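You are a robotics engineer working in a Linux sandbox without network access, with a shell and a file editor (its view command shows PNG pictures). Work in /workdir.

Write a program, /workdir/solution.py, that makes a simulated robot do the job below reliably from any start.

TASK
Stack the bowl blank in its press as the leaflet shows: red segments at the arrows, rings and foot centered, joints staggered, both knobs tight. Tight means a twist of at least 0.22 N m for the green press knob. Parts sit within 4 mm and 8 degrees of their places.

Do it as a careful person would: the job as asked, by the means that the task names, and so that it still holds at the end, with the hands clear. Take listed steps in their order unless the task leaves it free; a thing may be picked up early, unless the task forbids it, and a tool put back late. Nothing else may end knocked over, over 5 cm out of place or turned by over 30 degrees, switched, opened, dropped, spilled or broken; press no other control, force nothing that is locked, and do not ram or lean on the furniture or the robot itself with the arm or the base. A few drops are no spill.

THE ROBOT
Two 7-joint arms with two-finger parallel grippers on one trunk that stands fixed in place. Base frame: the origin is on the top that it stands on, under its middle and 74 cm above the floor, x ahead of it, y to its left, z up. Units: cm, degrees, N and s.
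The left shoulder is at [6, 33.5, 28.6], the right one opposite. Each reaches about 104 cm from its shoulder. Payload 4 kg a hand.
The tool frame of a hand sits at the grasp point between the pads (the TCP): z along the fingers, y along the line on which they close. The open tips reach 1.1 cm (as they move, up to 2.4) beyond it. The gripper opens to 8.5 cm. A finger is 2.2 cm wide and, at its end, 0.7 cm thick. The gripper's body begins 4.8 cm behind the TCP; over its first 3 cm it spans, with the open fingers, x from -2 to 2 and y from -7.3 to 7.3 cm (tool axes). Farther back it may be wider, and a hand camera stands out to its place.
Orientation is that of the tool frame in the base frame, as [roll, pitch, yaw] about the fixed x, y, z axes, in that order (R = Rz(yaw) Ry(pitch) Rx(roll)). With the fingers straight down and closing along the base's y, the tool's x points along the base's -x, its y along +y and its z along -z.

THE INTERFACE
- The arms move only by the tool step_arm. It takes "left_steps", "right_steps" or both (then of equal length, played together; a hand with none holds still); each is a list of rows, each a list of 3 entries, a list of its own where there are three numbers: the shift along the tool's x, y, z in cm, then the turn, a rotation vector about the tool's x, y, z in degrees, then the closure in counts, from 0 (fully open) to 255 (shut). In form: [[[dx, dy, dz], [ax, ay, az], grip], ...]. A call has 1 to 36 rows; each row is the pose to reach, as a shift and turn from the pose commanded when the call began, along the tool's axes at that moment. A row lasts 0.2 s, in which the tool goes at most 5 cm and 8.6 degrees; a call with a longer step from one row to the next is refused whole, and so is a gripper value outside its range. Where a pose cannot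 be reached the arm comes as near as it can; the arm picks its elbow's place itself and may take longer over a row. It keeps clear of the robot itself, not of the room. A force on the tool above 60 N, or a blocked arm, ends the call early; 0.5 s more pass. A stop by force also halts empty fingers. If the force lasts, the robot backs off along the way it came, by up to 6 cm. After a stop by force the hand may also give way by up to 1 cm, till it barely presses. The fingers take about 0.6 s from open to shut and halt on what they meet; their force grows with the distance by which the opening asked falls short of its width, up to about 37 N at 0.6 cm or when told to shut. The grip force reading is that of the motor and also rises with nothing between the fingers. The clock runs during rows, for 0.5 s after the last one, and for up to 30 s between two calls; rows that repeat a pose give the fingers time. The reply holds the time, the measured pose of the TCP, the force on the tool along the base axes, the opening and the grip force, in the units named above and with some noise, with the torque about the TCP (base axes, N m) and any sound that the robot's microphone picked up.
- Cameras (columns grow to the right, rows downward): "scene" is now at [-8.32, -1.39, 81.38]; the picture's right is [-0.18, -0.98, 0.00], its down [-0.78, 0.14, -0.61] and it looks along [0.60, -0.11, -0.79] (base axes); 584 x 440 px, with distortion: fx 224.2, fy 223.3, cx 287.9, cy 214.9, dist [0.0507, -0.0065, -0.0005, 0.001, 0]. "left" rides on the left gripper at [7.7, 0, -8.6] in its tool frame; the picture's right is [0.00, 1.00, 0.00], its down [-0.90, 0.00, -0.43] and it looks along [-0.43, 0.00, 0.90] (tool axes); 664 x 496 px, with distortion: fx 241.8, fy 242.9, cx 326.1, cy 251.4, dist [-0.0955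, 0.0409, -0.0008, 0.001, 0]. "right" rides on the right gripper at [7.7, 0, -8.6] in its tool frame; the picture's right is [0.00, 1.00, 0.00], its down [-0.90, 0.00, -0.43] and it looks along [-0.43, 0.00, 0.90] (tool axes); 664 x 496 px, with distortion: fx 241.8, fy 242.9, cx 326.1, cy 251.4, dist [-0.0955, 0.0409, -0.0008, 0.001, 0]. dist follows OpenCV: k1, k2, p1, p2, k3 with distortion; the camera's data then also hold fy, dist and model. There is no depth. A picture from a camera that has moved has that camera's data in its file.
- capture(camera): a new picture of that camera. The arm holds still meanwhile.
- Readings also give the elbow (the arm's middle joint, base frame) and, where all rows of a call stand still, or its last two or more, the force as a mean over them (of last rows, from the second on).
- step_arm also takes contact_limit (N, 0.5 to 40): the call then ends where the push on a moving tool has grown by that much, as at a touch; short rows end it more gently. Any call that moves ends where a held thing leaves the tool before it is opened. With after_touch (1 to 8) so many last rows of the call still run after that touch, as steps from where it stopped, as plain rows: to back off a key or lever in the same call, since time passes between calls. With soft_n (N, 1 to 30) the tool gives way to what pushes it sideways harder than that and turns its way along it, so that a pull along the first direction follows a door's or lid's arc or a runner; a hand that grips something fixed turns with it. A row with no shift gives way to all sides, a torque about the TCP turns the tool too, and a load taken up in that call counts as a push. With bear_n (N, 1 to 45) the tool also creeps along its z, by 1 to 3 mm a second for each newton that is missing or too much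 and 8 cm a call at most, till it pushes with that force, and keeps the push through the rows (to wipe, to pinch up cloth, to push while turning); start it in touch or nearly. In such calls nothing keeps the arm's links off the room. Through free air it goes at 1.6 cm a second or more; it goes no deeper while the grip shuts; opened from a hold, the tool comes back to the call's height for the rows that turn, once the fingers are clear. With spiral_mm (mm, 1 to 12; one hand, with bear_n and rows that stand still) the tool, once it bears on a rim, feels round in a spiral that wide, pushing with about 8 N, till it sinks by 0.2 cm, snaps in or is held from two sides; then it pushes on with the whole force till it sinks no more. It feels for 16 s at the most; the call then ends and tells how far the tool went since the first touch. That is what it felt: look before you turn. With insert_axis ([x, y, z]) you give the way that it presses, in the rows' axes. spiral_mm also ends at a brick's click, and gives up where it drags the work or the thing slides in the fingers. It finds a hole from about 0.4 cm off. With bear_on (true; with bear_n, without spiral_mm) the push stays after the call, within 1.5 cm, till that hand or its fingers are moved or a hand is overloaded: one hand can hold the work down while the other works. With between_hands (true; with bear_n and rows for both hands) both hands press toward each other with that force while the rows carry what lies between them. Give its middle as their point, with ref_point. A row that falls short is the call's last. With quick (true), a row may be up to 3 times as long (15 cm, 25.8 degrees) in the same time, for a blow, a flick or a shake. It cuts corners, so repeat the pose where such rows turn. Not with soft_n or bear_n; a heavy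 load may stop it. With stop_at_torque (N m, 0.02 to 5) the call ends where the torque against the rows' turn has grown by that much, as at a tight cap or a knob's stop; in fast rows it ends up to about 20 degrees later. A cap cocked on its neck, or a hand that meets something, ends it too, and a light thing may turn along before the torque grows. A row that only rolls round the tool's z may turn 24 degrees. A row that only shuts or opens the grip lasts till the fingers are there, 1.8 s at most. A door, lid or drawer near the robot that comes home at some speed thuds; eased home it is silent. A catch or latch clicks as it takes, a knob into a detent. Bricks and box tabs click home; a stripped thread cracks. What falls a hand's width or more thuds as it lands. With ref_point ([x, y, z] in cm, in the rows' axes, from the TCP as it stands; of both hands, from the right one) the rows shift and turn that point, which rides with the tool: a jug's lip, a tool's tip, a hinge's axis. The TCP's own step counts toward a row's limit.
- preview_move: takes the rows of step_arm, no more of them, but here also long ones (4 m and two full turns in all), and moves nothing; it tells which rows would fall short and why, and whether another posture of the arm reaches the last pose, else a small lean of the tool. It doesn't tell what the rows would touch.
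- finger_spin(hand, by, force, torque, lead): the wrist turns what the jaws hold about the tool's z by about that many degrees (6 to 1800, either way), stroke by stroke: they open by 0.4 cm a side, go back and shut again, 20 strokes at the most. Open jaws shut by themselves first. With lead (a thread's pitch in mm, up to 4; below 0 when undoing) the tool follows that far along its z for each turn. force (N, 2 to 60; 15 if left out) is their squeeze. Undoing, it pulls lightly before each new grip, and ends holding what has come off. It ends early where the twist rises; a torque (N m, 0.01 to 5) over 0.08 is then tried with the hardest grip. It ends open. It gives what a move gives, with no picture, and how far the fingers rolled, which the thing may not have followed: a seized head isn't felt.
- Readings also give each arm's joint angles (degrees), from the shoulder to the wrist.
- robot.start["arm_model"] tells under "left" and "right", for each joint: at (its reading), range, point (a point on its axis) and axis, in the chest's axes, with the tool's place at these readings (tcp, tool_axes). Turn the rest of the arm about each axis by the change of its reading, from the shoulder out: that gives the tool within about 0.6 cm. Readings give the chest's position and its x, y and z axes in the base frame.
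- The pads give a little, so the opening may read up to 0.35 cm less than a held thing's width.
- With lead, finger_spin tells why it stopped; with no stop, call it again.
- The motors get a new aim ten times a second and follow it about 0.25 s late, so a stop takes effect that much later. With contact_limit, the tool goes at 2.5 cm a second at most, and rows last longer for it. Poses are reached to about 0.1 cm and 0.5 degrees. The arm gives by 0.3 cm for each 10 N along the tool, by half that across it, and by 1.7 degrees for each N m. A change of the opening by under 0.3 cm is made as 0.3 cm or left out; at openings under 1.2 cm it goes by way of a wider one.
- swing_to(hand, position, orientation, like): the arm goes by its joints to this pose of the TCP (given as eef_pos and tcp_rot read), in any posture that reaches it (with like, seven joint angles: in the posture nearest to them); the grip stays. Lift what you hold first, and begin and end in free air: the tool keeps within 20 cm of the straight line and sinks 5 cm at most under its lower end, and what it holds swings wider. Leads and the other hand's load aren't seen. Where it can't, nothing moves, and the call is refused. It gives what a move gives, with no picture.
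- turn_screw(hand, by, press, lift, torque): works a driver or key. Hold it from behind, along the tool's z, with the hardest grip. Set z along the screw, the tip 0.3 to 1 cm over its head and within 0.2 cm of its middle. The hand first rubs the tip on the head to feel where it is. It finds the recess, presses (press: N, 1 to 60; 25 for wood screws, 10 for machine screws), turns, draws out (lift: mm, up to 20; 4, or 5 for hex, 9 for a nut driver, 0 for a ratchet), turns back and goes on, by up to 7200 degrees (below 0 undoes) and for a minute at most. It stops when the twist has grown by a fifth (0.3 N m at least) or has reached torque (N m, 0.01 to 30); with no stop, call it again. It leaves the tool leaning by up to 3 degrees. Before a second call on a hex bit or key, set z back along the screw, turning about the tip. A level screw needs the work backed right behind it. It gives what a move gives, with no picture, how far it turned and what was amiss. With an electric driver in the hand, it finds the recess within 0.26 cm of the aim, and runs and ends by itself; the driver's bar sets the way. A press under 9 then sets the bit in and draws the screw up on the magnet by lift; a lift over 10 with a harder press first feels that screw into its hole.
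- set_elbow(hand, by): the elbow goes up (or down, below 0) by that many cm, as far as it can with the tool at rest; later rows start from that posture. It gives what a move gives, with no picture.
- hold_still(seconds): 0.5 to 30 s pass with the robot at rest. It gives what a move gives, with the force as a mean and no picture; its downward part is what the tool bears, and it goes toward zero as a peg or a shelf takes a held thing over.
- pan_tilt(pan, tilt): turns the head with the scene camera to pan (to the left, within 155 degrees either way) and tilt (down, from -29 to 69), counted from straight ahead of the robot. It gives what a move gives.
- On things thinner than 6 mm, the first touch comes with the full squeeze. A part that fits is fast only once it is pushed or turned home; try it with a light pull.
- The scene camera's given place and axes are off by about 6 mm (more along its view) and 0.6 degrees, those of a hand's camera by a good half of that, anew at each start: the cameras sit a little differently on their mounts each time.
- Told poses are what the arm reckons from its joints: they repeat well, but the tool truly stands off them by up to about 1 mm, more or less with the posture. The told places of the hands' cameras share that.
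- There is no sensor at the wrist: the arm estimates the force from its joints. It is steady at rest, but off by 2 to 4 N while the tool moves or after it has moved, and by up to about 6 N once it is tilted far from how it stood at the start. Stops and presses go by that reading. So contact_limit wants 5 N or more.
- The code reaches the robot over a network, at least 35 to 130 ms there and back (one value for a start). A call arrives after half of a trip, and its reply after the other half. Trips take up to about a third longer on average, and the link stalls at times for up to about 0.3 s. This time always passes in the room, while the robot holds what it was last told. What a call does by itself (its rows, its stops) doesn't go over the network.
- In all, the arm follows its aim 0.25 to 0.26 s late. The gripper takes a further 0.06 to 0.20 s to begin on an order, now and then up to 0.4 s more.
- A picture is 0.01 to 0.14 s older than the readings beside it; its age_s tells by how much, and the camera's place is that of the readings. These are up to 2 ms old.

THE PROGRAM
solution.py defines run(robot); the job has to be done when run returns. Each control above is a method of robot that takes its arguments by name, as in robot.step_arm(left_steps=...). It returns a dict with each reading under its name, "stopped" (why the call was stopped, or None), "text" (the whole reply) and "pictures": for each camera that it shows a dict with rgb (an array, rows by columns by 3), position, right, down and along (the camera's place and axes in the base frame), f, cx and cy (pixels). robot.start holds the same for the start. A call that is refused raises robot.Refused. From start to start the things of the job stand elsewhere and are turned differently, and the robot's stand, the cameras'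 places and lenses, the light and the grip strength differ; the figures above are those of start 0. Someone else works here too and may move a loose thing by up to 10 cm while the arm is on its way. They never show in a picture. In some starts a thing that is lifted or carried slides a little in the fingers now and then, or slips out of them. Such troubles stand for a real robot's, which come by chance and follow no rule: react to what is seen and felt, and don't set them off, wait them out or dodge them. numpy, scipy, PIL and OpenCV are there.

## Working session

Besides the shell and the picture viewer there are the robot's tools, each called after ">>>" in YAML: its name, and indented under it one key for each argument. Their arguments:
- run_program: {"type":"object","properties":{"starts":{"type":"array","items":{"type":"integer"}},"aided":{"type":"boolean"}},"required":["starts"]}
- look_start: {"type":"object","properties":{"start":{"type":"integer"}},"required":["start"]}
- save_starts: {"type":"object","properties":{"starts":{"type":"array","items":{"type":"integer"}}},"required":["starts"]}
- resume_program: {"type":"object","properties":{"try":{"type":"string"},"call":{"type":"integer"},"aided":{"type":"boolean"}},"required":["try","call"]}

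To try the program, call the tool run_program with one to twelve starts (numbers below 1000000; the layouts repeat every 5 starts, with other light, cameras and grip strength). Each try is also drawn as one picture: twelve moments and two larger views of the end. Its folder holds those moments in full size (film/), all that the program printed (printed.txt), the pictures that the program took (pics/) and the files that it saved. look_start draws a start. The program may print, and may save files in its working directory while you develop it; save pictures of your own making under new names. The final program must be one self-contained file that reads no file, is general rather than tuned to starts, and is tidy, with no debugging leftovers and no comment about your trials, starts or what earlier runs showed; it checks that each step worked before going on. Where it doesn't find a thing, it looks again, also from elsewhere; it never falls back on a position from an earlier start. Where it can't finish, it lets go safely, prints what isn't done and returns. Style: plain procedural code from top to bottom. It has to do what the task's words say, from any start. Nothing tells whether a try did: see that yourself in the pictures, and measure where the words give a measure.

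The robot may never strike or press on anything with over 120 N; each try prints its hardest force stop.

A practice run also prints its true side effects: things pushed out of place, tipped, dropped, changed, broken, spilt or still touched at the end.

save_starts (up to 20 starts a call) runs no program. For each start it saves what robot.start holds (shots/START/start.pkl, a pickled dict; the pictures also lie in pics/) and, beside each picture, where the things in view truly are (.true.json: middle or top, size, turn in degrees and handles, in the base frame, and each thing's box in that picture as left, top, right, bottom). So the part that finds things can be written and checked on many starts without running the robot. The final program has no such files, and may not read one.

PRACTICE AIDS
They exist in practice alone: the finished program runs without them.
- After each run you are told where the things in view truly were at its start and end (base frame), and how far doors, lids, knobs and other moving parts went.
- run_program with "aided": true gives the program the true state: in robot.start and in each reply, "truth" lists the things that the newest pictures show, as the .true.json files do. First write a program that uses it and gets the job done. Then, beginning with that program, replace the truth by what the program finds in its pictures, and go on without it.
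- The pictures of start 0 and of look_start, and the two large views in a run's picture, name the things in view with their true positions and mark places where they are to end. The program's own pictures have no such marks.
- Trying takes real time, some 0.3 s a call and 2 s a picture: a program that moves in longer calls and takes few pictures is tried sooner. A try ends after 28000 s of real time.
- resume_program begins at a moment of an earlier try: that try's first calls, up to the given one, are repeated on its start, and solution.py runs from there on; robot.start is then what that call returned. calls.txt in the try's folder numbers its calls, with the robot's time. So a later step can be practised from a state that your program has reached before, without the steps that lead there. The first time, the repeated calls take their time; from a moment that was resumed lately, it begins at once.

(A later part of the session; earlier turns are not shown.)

>>> run_program:
  starts: [1,2,3,4,6,7]

```text
start 1: the program ran to its end; ended at 870 s after 526 calls; force stops 0; side effects: bowl knob is still touched; bowl knob does not stay where it was left; bowl ring large does not stay where it was left; bowl segment does not stay where it was left; bowl segment does not stay where it was left; bowl segment does not stay where it was left; picture: runs/016_start1/film.png
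truly, at the start (base frame, cm): bowl press middle [40.8, 3.5, 7.1], turned 42.0 degrees; red segment middle [23.0, -25.6, 2.0], turned 135.0 degrees; pale segment middle [22.9, -35.0, 2.0], turned -42.0 degrees; dark segment middle [18.3, -20.9, 2.0], turned 139.0 degrees; pale segment middle [37.1, -20.8, 2.0], turned 138.0 degrees; red segment middle [27.8, -11.4, 2.0], turned 136.0 degrees; pale segment middle [27.7, -20.8, 2.0], turned -47.0 degrees; dark segment middle [27.6, -30.2, 2.0], turned 131.0 degrees; pale segment middle [13.6, -25.6, 2.0], turned -49.0 degrees; red segment middle [32.4, -25.5, 2.0], turned -47.0 degrees; pale segment middle [23.0, -16.2, 2.0], turned -44.0 degrees; dark segment middle [32.5, -16.1, 2.0], turned 138.0 degrees; pale segment middle [18.2, -30.3, 2.0], turned -41.0 degrees; large glued ring middle [67.8, 14.5, 1.8], turned 47.0 degrees; small glued ring middle [56.2, 25.6, 1.8], turned 57.0 degrees; bowl foot middle [20.1, -6.7, 2.3], turned 45.0 degrees
truly, at the end (base frame, cm): bowl press middle [48.4, 43.3, 17.3], turned 27.0 degrees; pale segment middle [55.3, 39.8, 17.1], turned -43.0 degrees; dark segment middle [56.0, 43.0, 18.5], turned -12.0 degrees; red segment middle [53.4, 37.9, 15.0], turned -67.0 degrees; pale segment middle [50.9, 37.6, 12.7], turned -91.0 degrees; dark segment middle [48.3, 39.0, 10.9], turned -118.0 degrees; pale segment middle [55.3, 46.3, 18.9], turned 27.0 degrees; large glued ring middle [49.6, 43.6, 15.9], turned -29.0 degrees; small glued ring middle [48.5, 43.2, 17.3], turned 27.0 degrees; bowl foot middle [46.9, 42.8, 18.9], turned 43.0 degrees; press bar middle [45.4, 42.3, 20.8], turned 27.0 degrees; green press knob middle [36.1, 37.9, 15.1], turned 138.0 degrees; green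 press knob middle [51.3, 45.7, 30.5], turned 82.0 degrees; ring board middle [66.4, 22.8, 0.5], turned 47.0 degrees; bowl blank leaflet middle [18.1, 25.4, 13.3], turned 57.0 degrees
PLACED red segment 1.00 error [ 0.   -0.07 -0.27] [ 0.09 -0.26  0.54]
PLACED red segment 0.82 error [-0.06  0.04 -0.12] [0.6  0.28 0.35]
PLACED red segment 1.00 error [ 0.02  0.04 -0.28] [-0.4   0.35  0.74]
PLACED dark segment 0.84 error [-0.04 -0.03 -0.02] [-0.36 -0.25  0.74]
NOTE slid dark segment 0.97 [-0.05  0.02 -0.06] [ 0.05 -1.05 -0.01]
PLACED dark segment 0.98 error [ 0.05  0.04 -0.03] [ 0.2  -1.52  1.02]
PLACED dark segment 0.87 error [ 0.01  0.01 -0.08] [-0.   -0.46 -0.95]
NOTE slid pale segment 1.00 [0.16 0.   0.  ] [-0.04 -5.74  0.07]
PLACED pale segment 1.00 error [-0.04  0.   -0.02] [ 0.1  -0.04 -0.16]
PLACED pale segment 1.00 error [0.05 0.   0.02] [-0.38 -0.04  0.21]
The right arm stays as it is: it found no way there; nothing moved
PLACED pale segment 1.00 error [ 0.   -0.05 -0.  ] [-0.19  0.01  0.29]
PLACED pale segment 1.00 error [-0.02 -0.06  0.1 ] [-0.42  0.03  0.24]
NOTE slid pale segment 0.97 [-0.07  0.04 -0.01] [ 0.06  0.89 -0.04]
PLACED pale segment 1.00 error [ 0.03 -0.02  0.03] [ 0.05  0.18 -0.05]
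PLACED pale segment 1.00 error [ 0.02  0.04 -0.06] [-0.09  0.07 -0.56]
PLACED large ring 0.95 error [0.02 0.04 0.05] [-0.04  0.12 -0.31]
NOTE slid small ring 0.96 [ 0.1   0.12 -0.07] [ 0.08 -0.15  0.12]
PLACED small ring 0.97 error [-0.05 -0.01  0.06] [ 0.09  0.14 -0.31]
PLACED foot 0.92 error [0.04 0.   0.02] [ 0.03 -0.1  -0.  ]
PLACED bar 0.99 error [ 0.02 -0.    0.03] [ 0.05  0.01 -0.09]
NOTE slid knob 0.92 [ 0.15  0.03 -0.18] [ 0.04  0.97 -0.02]
NOTE slid knob 0.72 [-0.    0.03 -0.16] [-0.09 -0.51  0.16]
Not finished: a knob does not run down its rod.

start 2: the program ran to its end; ended at 932 s after 596 calls; force stops 0; side effects: bowl knob is still touched; picture: runs/016_start2/film.png
truly, at the start (base frame, cm): bowl press middle [43.6, 1.6, 7.1], turned 43.0 degrees; red segment middle [23.7, -26.7, 2.0], turned 134.0 degrees; pale segment middle [23.4, -36.1, 2.0], turned -44.0 degrees; dark segment middle [19.1, -22.0, 2.0], turned 138.0 degrees; pale segment middle [37.9, -22.3, 2.0], turned 137.0 degrees; red segment middle [28.8, -12.7, 2.0], turned 135.0 degrees; pale segment middle [28.5, -22.1, 2.0], turned -48.0 degrees; dark segment middle [28.2, -31.5, 2.0], turned 130.0 degrees; pale segment middle [14.3, -26.6, 2.0], turned -50.0 degrees; red segment middle [33.1, -26.9, 2.0], turned -48.0 degrees; pale segment middle [23.9, -17.3, 2.0], turned -46.0 degrees; dark segment middle [33.4, -17.5, 2.0], turned 137.0 degrees; pale segment middle [18.8, -31.4, 2.0], turned -42.0 degrees; large glued ring middle [66.5, 18.0, 1.8], turned 38.0 degrees; small glued ring middle [56.5, 30.6, 1.8], turned 48.0 degrees; bowl foot middle [21.2, -7.8, 2.3], turned 44.0 degrees
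truly, at the end (base frame, cm): bowl press middle [48.2, 45.4, 17.3], turned 11.0 degrees; dark segment middle [49.2, 52.6, 14.8], turned 103.0 degrees; red segment middle [52.2, 39.7, 14.3], turned -77.0 degrees; dark segment middle [55.6, 43.7, 18.2], turned -26.0 degrees; pale segment middle [49.6, 40.0, 12.1], turned -100.0 degrees; red segment middle [54.0, 50.2, 18.4], turned 50.0 degrees; pale segment middle [54.4, 41.0, 16.5], turned -54.0 degrees; dark segment middle [47.3, 42.0, 10.5], turned -130.0 degrees; pale segment middle [51.8, 52.2, 16.9], turned 79.0 degrees; large glued ring middle [49.4, 45.6, 16.0], turned -8.0 degrees; small glued ring middle [48.2, 45.4, 17.3], turned 11.0 degrees; bowl foot middle [46.8, 45.0, 19.0], turned 36.0 degrees; press bar middle [45.1, 44.5, 20.8], turned -169.0 degrees; green press knob middle [35.1, 42.5, 15.0], turned 126.0 degrees; green press knob middle [51.7, 45.7, 30.6], turned 15.0 degrees; ring board middle [66.2, 26.4, 0.5], turned 38.0 degrees
PLACED red segment 0.84 error [0.   0.04 0.19] [-0.67  0.07 -0.4 ]
PLACED red segment 0.84 error [ 0.01 -0.07  0.11] [0.52 0.16 0.2 ]
NOTE put failed red segment (0, 0)
NOTE put failed red segment (0.1, 0)
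PLACED red segment 0.93 error [-0.05 -0.   -0.15] [ 0.11 -0.19  0.17]
PLACED dark segment 0.91 error [-0.03 -0.02  0.13] [0.35 0.02 1.11]
PLACED dark segment 0.90 error [-0.04  0.01  0.  ] [0.54 0.34 0.28]
PLACED dark segment 0.93 error [-0.01 -0.11 -0.  ] [-0.5  -0.56 -0.65]
PLACED pale segment 1.00 error [0.06 0.03 0.09] [ 0.23 -0.09  0.2 ]
NOTE slid pale segment 0.75 [ 0.57 -0.03 -0.03] [  0.01 -14.32  -0.03]
NOTE put failed pale segment (0, 0)
NOTE put failed pale segment (0.1, 0)
NOTE put failed pale segment (-0.1, 0)
PLACED pale segment 1.00 error [ 0.01 -0.06  0.03] [-0.18 -0.07 -0.89]
NOTE slid pale segment 1.00 [ 0.11 -0.04 -0.13] [-0.02 -0.17 -0.04]
NOTE put failed pale segment (0, 0)
NOTE put failed pale segment (0.1, 0)
NOTE put failed pale segment (-0.1, 0)
PLACED pale segment 1.00 error [ 0.01  0.08 -0.03] [-0.13  0.02  0.06]
NOTE slid pale segment 0.98 [ 0.1  -0.04 -0.14] [-0.02 -0.11 -0.05]
PLACED pale segment 1.00 error [0.04 0.07 0.01] [-0.15  0.05  0.19]
PLACED pale segment 1.00 error [-0.04 -0.11  0.08] [0.15 0.21 0.18]
NOTE put failed pale segment (0, 0)
NOTE put failed pale segment (0.1, 0)
PLACED pale segment 1.00 error [-0.06  0.03  0.04] [0.05 0.14 0.04]
PLACED large ring 0.95 error [-0.05 -0.02  0.08] [-0.03  0.18  0.14]
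PLACED small ring 1.00 error [-0.02  0.01  0.07] [-0.03  0.28  0.24]
PLACED foot 0.97 error [ 0.01 -0.01  0.03] [-0.06 -0.2   0.  ]
PLACED bar 0.89 error [ 0.06  0.02 -0.07] [ 0.52 -0.12  0.06]
NOTE put failed knob (0, 0)
NOTE put failed knob (0.1, 0)
NOTE slid knob 0.91 [ 0.16 -0.   -0.22] [-0.1   2.3   0.01]
Not finished: a knob does not run down its rod.

start 3: the program ran to its end; ended at 268 s after 132 calls; force stops 0; side effects: none; picture: runs/016_start3/film.png
truly, at the start (base frame, cm): bowl press middle [42.7, 3.2, 7.1], turned 40.0 degrees; red segment middle [23.1, -25.6, 2.0], turned 135.0 degrees; pale segment middle [23.0, -35.0, 2.0], turned -42.0 degrees; dark segment middle [18.4, -20.9, 2.0], turned 139.0 degrees; pale segment middle [37.2, -20.8, 2.0], turned 138.0 degrees; red segment middle [27.9, -11.5, 2.0], turned 136.0 degrees; pale segment middle [27.8, -20.9, 2.0], turned -47.0 degrees; dark segment middle [27.7, -30.3, 2.0], turned 131.0 degrees; pale segment middle [13.6, -25.7, 2.0], turned -49.0 degrees; red segment middle [32.5, -25.5, 2.0], turned -47.0 degrees; pale segment middle [23.1, -16.2, 2.0], turned -44.0 degrees; dark segment middle [32.5, -16.1, 2.0], turned 138.0 degrees; pale segment middle [18.3, -30.3, 2.0], turned -41.0 degrees; large glued ring middle [67.2, 15.2, 1.8], turned 38.0 degrees; small glued ring middle [57.2, 27.8, 1.8], turned 48.0 degrees; bowl foot middle [20.2, -6.7, 2.3], turned 45.0 degrees
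truly, at the end (base frame, cm): bowl press middle [42.7, 3.2, 7.1], turned 40.0 degrees; red segment middle [36.2, 2.0, 3.2], turned -171.0 degrees; pale segment middle [23.0, -35.0, 2.0], turned -42.0 degrees; dark segment middle [18.4, -20.9, 2.0], turned 139.0 degrees; pale segment middle [37.2, -20.8, 2.0], turned 138.0 degrees; red segment middle [44.9, 9.5, 3.2], turned 70.0 degrees; pale segment middle [27.8, -20.9, 2.0], turned -47.0 degrees; dark segment middle [38.3, 8.2, 3.2], turned 131.0 degrees; pale segment middle [13.6, -25.7, 2.0], turned -49.0 degrees; red segment middle [46.9, -1.9, 3.2], turned -50.0 degrees; pale segment middle [23.1, -16.2, 2.0], turned -44.0 degrees; dark segment middle [40.6, -3.0, 3.2], turned -109.0 degrees; pale segment middle [18.3, -30.3, 2.0], turned -41.0 degrees; large glued ring middle [67.2, 15.2, 1.8], turned 38.0 degrees; small glued ring middle [57.2, 27.8, 1.8], turned 48.0 degrees; bowl foot middle [20.2, -6.7, 2.3], turned 45.0 degrees
NOTE slid red segment 0.98 [ 0.1   0.04 -0.1 ] [ 0.01 -4.71  0.06]
PLACED red segment 0.96 error [-0.04  0.01  0.14] [-0.33  0.08 -1.32]
PLACED red segment 0.96 error [ 0.01  0.05 -0.09] [ 1.03  0.11 -0.59]
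PLACED red segment 0.91 error [ 0.06 -0.02  0.14] [ 0.68 -0.1  -1.27]
NOTE not there dark segment 0.36
NOTE not there dark segment 0.33
PLACED dark segment 0.89 error [-0.03  0.06  0.01] [-0.2  -0.89  0.79]
NOTE slid dark segment 0.96 [-0.58 -0.04 -0.02] [ 0.03  2.21 -0.09]
PLACED dark segment 0.96 error [0.   0.07 0.17] [-0.51 -0.12  0.17]
Not finished: no way was found to bring a dark segment to its place.

start 4: the program ran to its end; ended at 876 s after 534 calls; force stops 0; side effects: bowl knob is still touched; bowl segment does not stay where it was left; bowl ring small does not stay where it was left; bowl segment does not stay where it was left; bowl foot does not stay where it was left; bowl knob does not stay where it was left; picture: runs/016_start4/film.png
truly, at the start (base frame, cm): bowl press middle [42.7, 3.6, 7.1], turned 43.0 degrees; red segment middle [23.1, -25.6, 2.0], turned 135.0 degrees; pale segment middle [23.0, -35.0, 2.0], turned -42.0 degrees; dark segment middle [18.4, -20.9, 2.0], turned 139.0 degrees; pale segment middle [37.2, -20.8, 2.0], turned 138.0 degrees; red segment middle [27.9, -11.4, 2.0], turned 136.0 degrees; pale segment middle [27.8, -20.9, 2.0], turned -47.0 degrees; dark segment middle [27.7, -30.3, 2.0], turned 131.0 degrees; pale segment middle [13.7, -25.7, 2.0], turned -49.0 degrees; red segment middle [32.5, -25.5, 2.0], turned -47.0 degrees; pale segment middle [23.1, -16.2, 2.0], turned -44.0 degrees; dark segment middle [32.5, -16.1, 2.0], turned 138.0 degrees; pale segment middle [18.3, -30.3, 2.0], turned -41.0 degrees; large glued ring middle [66.8, 14.3, 1.8], turned 45.0 degrees; small glued ring middle [55.4, 25.7, 1.8], turned 55.0 degrees; bowl foot middle [20.2, -6.7, 2.3], turned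 45.0 degrees
truly, at the end (base frame, cm): bowl press middle [49.1, 42.8, 17.0], turned 33.0 degrees; pale segment middle [55.7, 46.4, 18.6], turned 34.0 degrees; dark segment middle [48.6, 49.6, 13.4], turned 117.0 degrees; red segment middle [53.6, 49.0, 17.6], turned 69.0 degrees; dark segment middle [56.6, 43.2, 18.3], turned -6.0 degrees; pale segment middle [52.0, 37.4, 12.5], turned -85.0 degrees; red segment middle [54.5, 37.9, 14.8], turned -63.0 degrees; pale segment middle [56.2, 40.0, 17.0], turned -38.0 degrees; dark segment middle [49.4, 38.5, 10.6], turned -112.0 degrees; pale segment middle [51.0, 50.1, 15.7], turned 95.0 degrees; large glued ring middle [50.3, 43.2, 15.6], turned 13.0 degrees; small glued ring middle [49.2, 42.8, 17.0], turned 34.0 degrees; bowl foot middle [47.7, 42.3, 18.6], turned 42.0 degrees; press bar middle [46.1, 41.7, 20.4], turned -147.0 degrees; green press knob middle [37.3, 36.4, 14.6], turned -16.0 degrees; green press knob middle [51.4, 45.7, 30.2], turned -97.0 degrees
PLACED red segment 1.00 error [ 0.01 -0.    0.04] [-0.67  0.23 -0.17]
PLACED red segment 0.98 error [ 0.02  0.03 -0.12] [0.39 0.17 0.59]
PLACED red segment 1.00 error [-0.02 -0.01 -0.04] [ 0.2   0.1  -1.29]
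NOTE slid dark segment 0.96 [-0.5   0.02  0.52] [-0.01  4.76  0.03]
PLACED dark segment 0.89 error [-0.02 -0.04  0.05] [-0.06 -0.1   0.64]
NOTE slid dark segment 0.97 [ 0.05 -0.   -0.04] [-0.01 -1.28  0.04]
PLACED dark segment 0.92 error [0.04 0.05 0.04] [ 0.23 -0.95  1.27]
NOTE LOST dark segment (18.21 -21.18 16.08 | yaw 49.5 lean 170.1) .58]
chest axes: [[1.0, 0.0, 0.0], [0.0, 1.0, 0.0], [0.0, 0.0, 1.0]]
head pan, tilt: [-3.7, 62.1]
stopped in row 4 (left hand): the held thing left the tool; the commanded pose is now the measured one
PLACED dark segment 0.98 error [-0.04 -0.03 -0.04] [-0.6  -0.39  0.44]
PLACED pale segment 1.00 error [0.05 0.06 0.13] [ 0.09 -0.03 -0.15]
PLACED pale segment 1.00 error [ 0.04 -0.06 -0.02] [ 0.35  0.05 -0.25]
PLACED pale segment 1.00 error [-0.03 -0.    0.08] [ 0.02 -0.08  0.2 ]
PLACED pale segment 1.00 error [-0.02 -0.11  0.14] [ 0.34 -0.09 -0.64]
NOTE slid pale segment 0.97 [ 0.05 -0.01 -0.08] [ 0.05 -1.03 -0.1 ]
PLACED pale segment 1.00 error [ 0.02 -0.04  0.08] [ 0.2  -0.27 -0.12]
NOTE put failed pale segment (0, 0)
NOTE put failed pale segment (0.1, 0)
PLACED pale segment 1.00 error [-0.    0.02  0.03] [ 0.1  -0.24  0.33]
PLACED large ring 0.96 error [-0.01  0.01  0.09] [ 0.13  0.32 -0.16]
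NOTE slid small ring 0.99 [ 0.1  -0.07 -0.06] [-0.05 -0.17 -0.13]
PLACED small ring 1.00 error [-0.06 -0.07  0.1 ] [0.14 0.16 0.4 ]
PLACED foot 0.91 error [ 0.06 -0.03  0.04] [ 0.08 -0.15 -0.  ]
PLACED bar 0.97 error [ 0.04 -0.03  0.02] [-0.76  0.22  0.28]
NOTE slid knob 0.88 [-0.01  0.02 -0.28] [ 0.15  1.23 -0.08]
Not finished: a knob does not run down its rod.

start 6: the program ran to its end; ended at 1038 s after 684 calls; force stops 0; side effects: bowl knob is still touched; picture: runs/016_start6/film.png
truly, at the start (base frame, cm): bowl press middle [40.8, 3.5, 7.1], turned 42.0 degrees; red segment middle [23.0, -25.6, 2.0], turned 135.0 degrees; pale segment middle [22.9, -35.0, 2.0], turned -42.0 degrees; dark segment middle [18.3, -20.9, 2.0], turned 139.0 degrees; pale segment middle [37.1, -20.8, 2.0], turned 138.0 degrees; red segment middle [27.8, -11.4, 2.0], turned 136.0 degrees; pale segment middle [27.7, -20.8, 2.0], turned -47.0 degrees; dark segment middle [27.6, -30.2, 2.0], turned 131.0 degrees; pale segment middle [13.6, -25.6, 2.0], turned -49.0 degrees; red segment middle [32.4, -25.5, 2.0], turned -47.0 degrees; pale segment middle [23.0, -16.2, 2.0], turned -44.0 degrees; dark segment middle [32.5, -16.1, 2.0], turned 138.0 degrees; pale segment middle [18.2, -30.3, 2.0], turned -41.0 degrees; large glued ring middle [67.8, 14.5, 1.8], turned 47.0 degrees; small glued ring middle [56.2, 25.6, 1.8], turned 57.0 degrees; bowl foot middle [20.1, -6.7, 2.3], turned 45.0 degrees
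truly, at the end (base frame, cm): bowl press middle [48.1, 45.1, 17.4], turned 11.0 degrees; pale segment middle [45.8, 44.8, 10.1], turned -169.0 degrees; dark segment middle [49.2, 52.2, 14.7], turned 103.0 degrees; pale segment middle [49.5, 39.6, 12.2], turned -101.0 degrees; red segment middle [54.1, 49.7, 18.5], turned 49.0 degrees; pale segment middle [55.4, 46.7, 19.0], turned 11.0 degrees; dark segment middle [55.4, 43.3, 18.3], turned -27.0 degrees; red segment middle [52.1, 39.3, 14.4], turned -78.0 degrees; pale segment middle [54.3, 40.6, 16.7], turned -55.0 degrees; dark segment middle [47.1, 41.7, 10.6], turned -131.0 degrees; pale segment middle [51.8, 51.8, 16.9], turned 79.0 degrees; large glued ring middle [49.3, 45.3, 16.0], turned -8.0 degrees; small glued ring middle [48.2, 45.1, 17.4], turned 50.0 degrees; bowl foot middle [46.6, 44.7, 19.0], turned 71.0 degrees; press bar middle [45.0, 44.3, 20.9], turned -169.0 degrees; green press knob middle [34.9, 42.3, 15.1], turned -72.0 degrees
NOTE not there red segment 0.67
PLACED red segment 0.89 error [-0.06 -0.09 -0.01] [-0.02  0.15 -0.59]
PLACED red segment 0.98 error [-0.04 -0.01 -0.1 ] [0.59 0.59 0.5 ]
PLACED red segment 0.94 error [-0.01  0.03  0.02] [ 0.02  0.15 -0.76]
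PLACED dark segment 0.87 error [-0.06  0.06  0.05] [-0.44 -0.16  0.13]
NOTE slid dark segment 1.00 [0.08 0.01 0.06] [-0.03 -1.09  0.06]
PLACED dark segment 0.85 error [0.03 0.13 0.07] [-0.42 -0.38 -0.1 ]
PLACED dark segment 0.89 error [ 0.02 -0.08 -0.02] [-0.36 -0.26 -0.23]
NOTE slid pale segment 0.71 [ 0.61 -0.01  0.05] [ -0.06 -15.49   0.08]
NOTE put failed pale segment (0, 0)
NOTE put failed pale segment (0.1, 0)
NOTE slid pale segment 0.86 [-0.06  0.02 -0.06] [0.02 1.89 0.01]
PLACED pale segment 1.00 error [ 0.01 -0.12  0.09] [-0.18 -0.24 -0.99]
PLACED pale segment 1.00 error [ 0.03  0.02 -0.01] [-0.29 -0.11  0.06]
NOTE not there pale segment 0.24
PLACED pale segment 1.00 error [0.04 0.07 0.04] [-0.24 -0.04  0.02]
NOTE put failed pale segment (0, 0)
NOTE put failed pale segment (0.1, 0)
NOTE slid pale segment 0.98 [0.34 0.04 0.32] [ -0.02 -16.12   0.09]
NOTE slid pale segment 0.97 [ 0.3   0.03 -0.28] [-0.01 -3.82  0.05]
NOTE set down pale segment
NOTE put failed pale segment (0, 0)
NOTE put failed pale segment (0.1, 0)
NOTE put failed pale segment (-0.1, 0)
PLACED pale segment 1.00 error [0.   0.05 0.12] [ 0.02 -0.23 -0.3 ]
PLACED pale segment 1.00 error [-0.04  0.02  0.05] [ 0.12  0.21 -0.08]
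PLACED pale segment 1.00 error [0.01 0.01 0.  ] [ 0.1   0.19 -0.37]
NOTE slid large ring 0.91 [ 0.03  0.02 -0.13] [-0.09  0.06 -0.11]
PLACED large ring 0.96 error [-0.02  0.04  0.07] [-0.05  0.23  0.48]
PLACED small ring 1.00 error [-0.02 -0.06  0.09] [-0.02  0.22  0.07]
PLACED foot 0.95 error [-0.06 -0.01  0.01] [-0.16 -0.32 -0.  ]
PLACED bar 0.95 error [0.06 0.04 0.01] [ 0.25 -0.2   0.12]
NOTE slid knob 0.86 [ 0.09  0.01 -0.21] [-0.06  0.86  0.04]
Not finished: a knob does not run down its rod.

start 7: the program ran to its end; ended at 923 s after 564 calls; force stops 0; side effects: bowl knob is still touched; bowl segment does not stay where it was left; bowl segment does not stay where it was left; bowl segment does not stay where it was left; bowl segment does not stay where it was left; bowl segment does not stay where it was left; picture: runs/016_start7/film.png
truly, at the start (base frame, cm): bowl press middle [43.6, 1.6, 7.1], turned 43.0 degrees; red segment middle [23.7, -26.7, 2.0], turned 134.0 degrees; pale segment middle [23.4, -36.1, 2.0], turned -44.0 degrees; dark segment middle [19.1, -22.0, 2.0], turned 138.0 degrees; pale segment middle [37.9, -22.3, 2.0], turned 137.0 degrees; red segment middle [28.8, -12.7, 2.0], turned 135.0 degrees; pale segment middle [28.5, -22.1, 2.0], turned -48.0 degrees; dark segment middle [28.2, -31.5, 2.0], turned 130.0 degrees; pale segment middle [14.3, -26.6, 2.0], turned -50.0 degrees; red segment middle [33.1, -26.9, 2.0], turned -48.0 degrees; pale segment middle [23.9, -17.3, 2.0], turned -46.0 degrees; dark segment middle [33.4, -17.5, 2.0], turned 137.0 degrees; pale segment middle [18.8, -31.4, 2.0], turned -42.0 degrees; large glued ring middle [66.5, 18.0, 1.8], turned 38.0 degrees; small glued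 ring middle [56.5, 30.6, 1.8], turned 48.0 degrees; bowl foot middle [21.2, -7.8, 2.3], turned 44.0 degrees
truly, at the end (base frame, cm): bowl press middle [46.5, 43.6, 18.0], turned 19.0 degrees; pale segment middle [43.4, 42.4, 11.1], turned -162.0 degrees; dark segment middle [54.1, 42.5, 18.1], turned -17.0 degrees; red segment middle [52.1, 48.8, 17.9], turned 53.0 degrees; pale segment middle [47.8, 37.8, 13.2], turned -98.0 degrees; pale segment middle [49.5, 50.4, 16.5], turned 82.0 degrees; red segment middle [50.6, 37.8, 15.1], turned -73.0 degrees; pale segment middle [52.9, 39.5, 16.9], turned -47.0 degrees; dark segment middle [45.1, 39.4, 11.7], turned -126.0 degrees; large glued ring middle [47.6, 43.8, 16.5], turned 1.0 degrees; small glued ring middle [46.6, 43.6, 18.0], turned 53.0 degrees; bowl foot middle [45.4, 43.3, 19.9], turned 32.0 degrees; press bar middle [43.9, 43.0, 21.9], turned -162.0 degrees; green press knob middle [33.5, 39.6, 17.6], turned 133.0 degrees; green press knob middle [51.5, 45.7, 30.6], turned 79.0 degrees; ring board middle [66.2, 26.4, 0.5], turned 38.0 degrees
PLACED red segment 0.93 error [0.04 0.06 0.02] [-0.6   0.23  0.18]
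PLACED red segment 0.89 error [ 0.08 -0.02  0.  ] [ 0.35  0.16 -0.19]
PLACED red segment 0.89 error [-0.06 -0.06 -0.16] [-0.38  0.55 -0.38]
PLACED dark segment 0.89 error [-0.    0.05  0.01] [-0.17 -0.09  1.23]
PLACED dark segment 0.98 error [-0.01  0.03  0.08] [-0.14 -0.3   0.12]
PLACED dark segment 0.96 error [0.04 0.05 0.35] [0.09 0.05 0.22]
NOTE not seated dark segment
NOTE slid dark segment 0.96 [-0.32 -0.04  0.48] [ 0.01  0.94 -0.09]
PLACED dark segment 0.98 error [-0.03  0.02  0.07] [ 0.92 -0.26  0.76]
PLACED pale segment 1.00 error [ 0.02 -0.04  0.06] [ 0.08  0.01 -0.39]
NOTE slid pale segment 0.88 [-0.01  0.07  0.28] [ 0.05 -0.15  0.03]
NOTE put failed pale segment (0, 0)
NOTE put failed pale segment (0.1, 0)
PLACED pale segment 1.00 error [ 0.04 -0.02  0.05] [-0.3  -0.04  0.11]
PLACED pale segment 1.00 error [-0.06 -0.03  0.08] [-0.2  -0.01  0.16]
PLACED pale segment 1.00 error [-0.02  0.05  0.07] [ 0.14 -0.13  0.14]
PLACED pale segment 1.00 error [-0.    0.01  0.05] [-0.07  0.05 -0.42]
PLACED pale segment 1.00 error [ 0.06 -0.03  0.01] [0.02 0.06 0.24]
PLACED large ring 0.94 error [-0.08  0.02  0.06] [-0.4  -0.02  0.22]
PLACED small ring 0.99 error [0.08 0.03 0.05] [-0.02  0.03  0.24]
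PLACED foot 0.96 error [-0.07  0.06  0.03] [ 0.03 -0.25  0.  ]
PLACED bar 1.00 error [ 0.04  0.01 -0.02] [-0.25 -0.03  0.14]
NOTE slid knob 0.89 [ 0.08  0.01 -0.24] [-0.13  1.91  0.06]
Not finished: a knob does not run down its rod.
```

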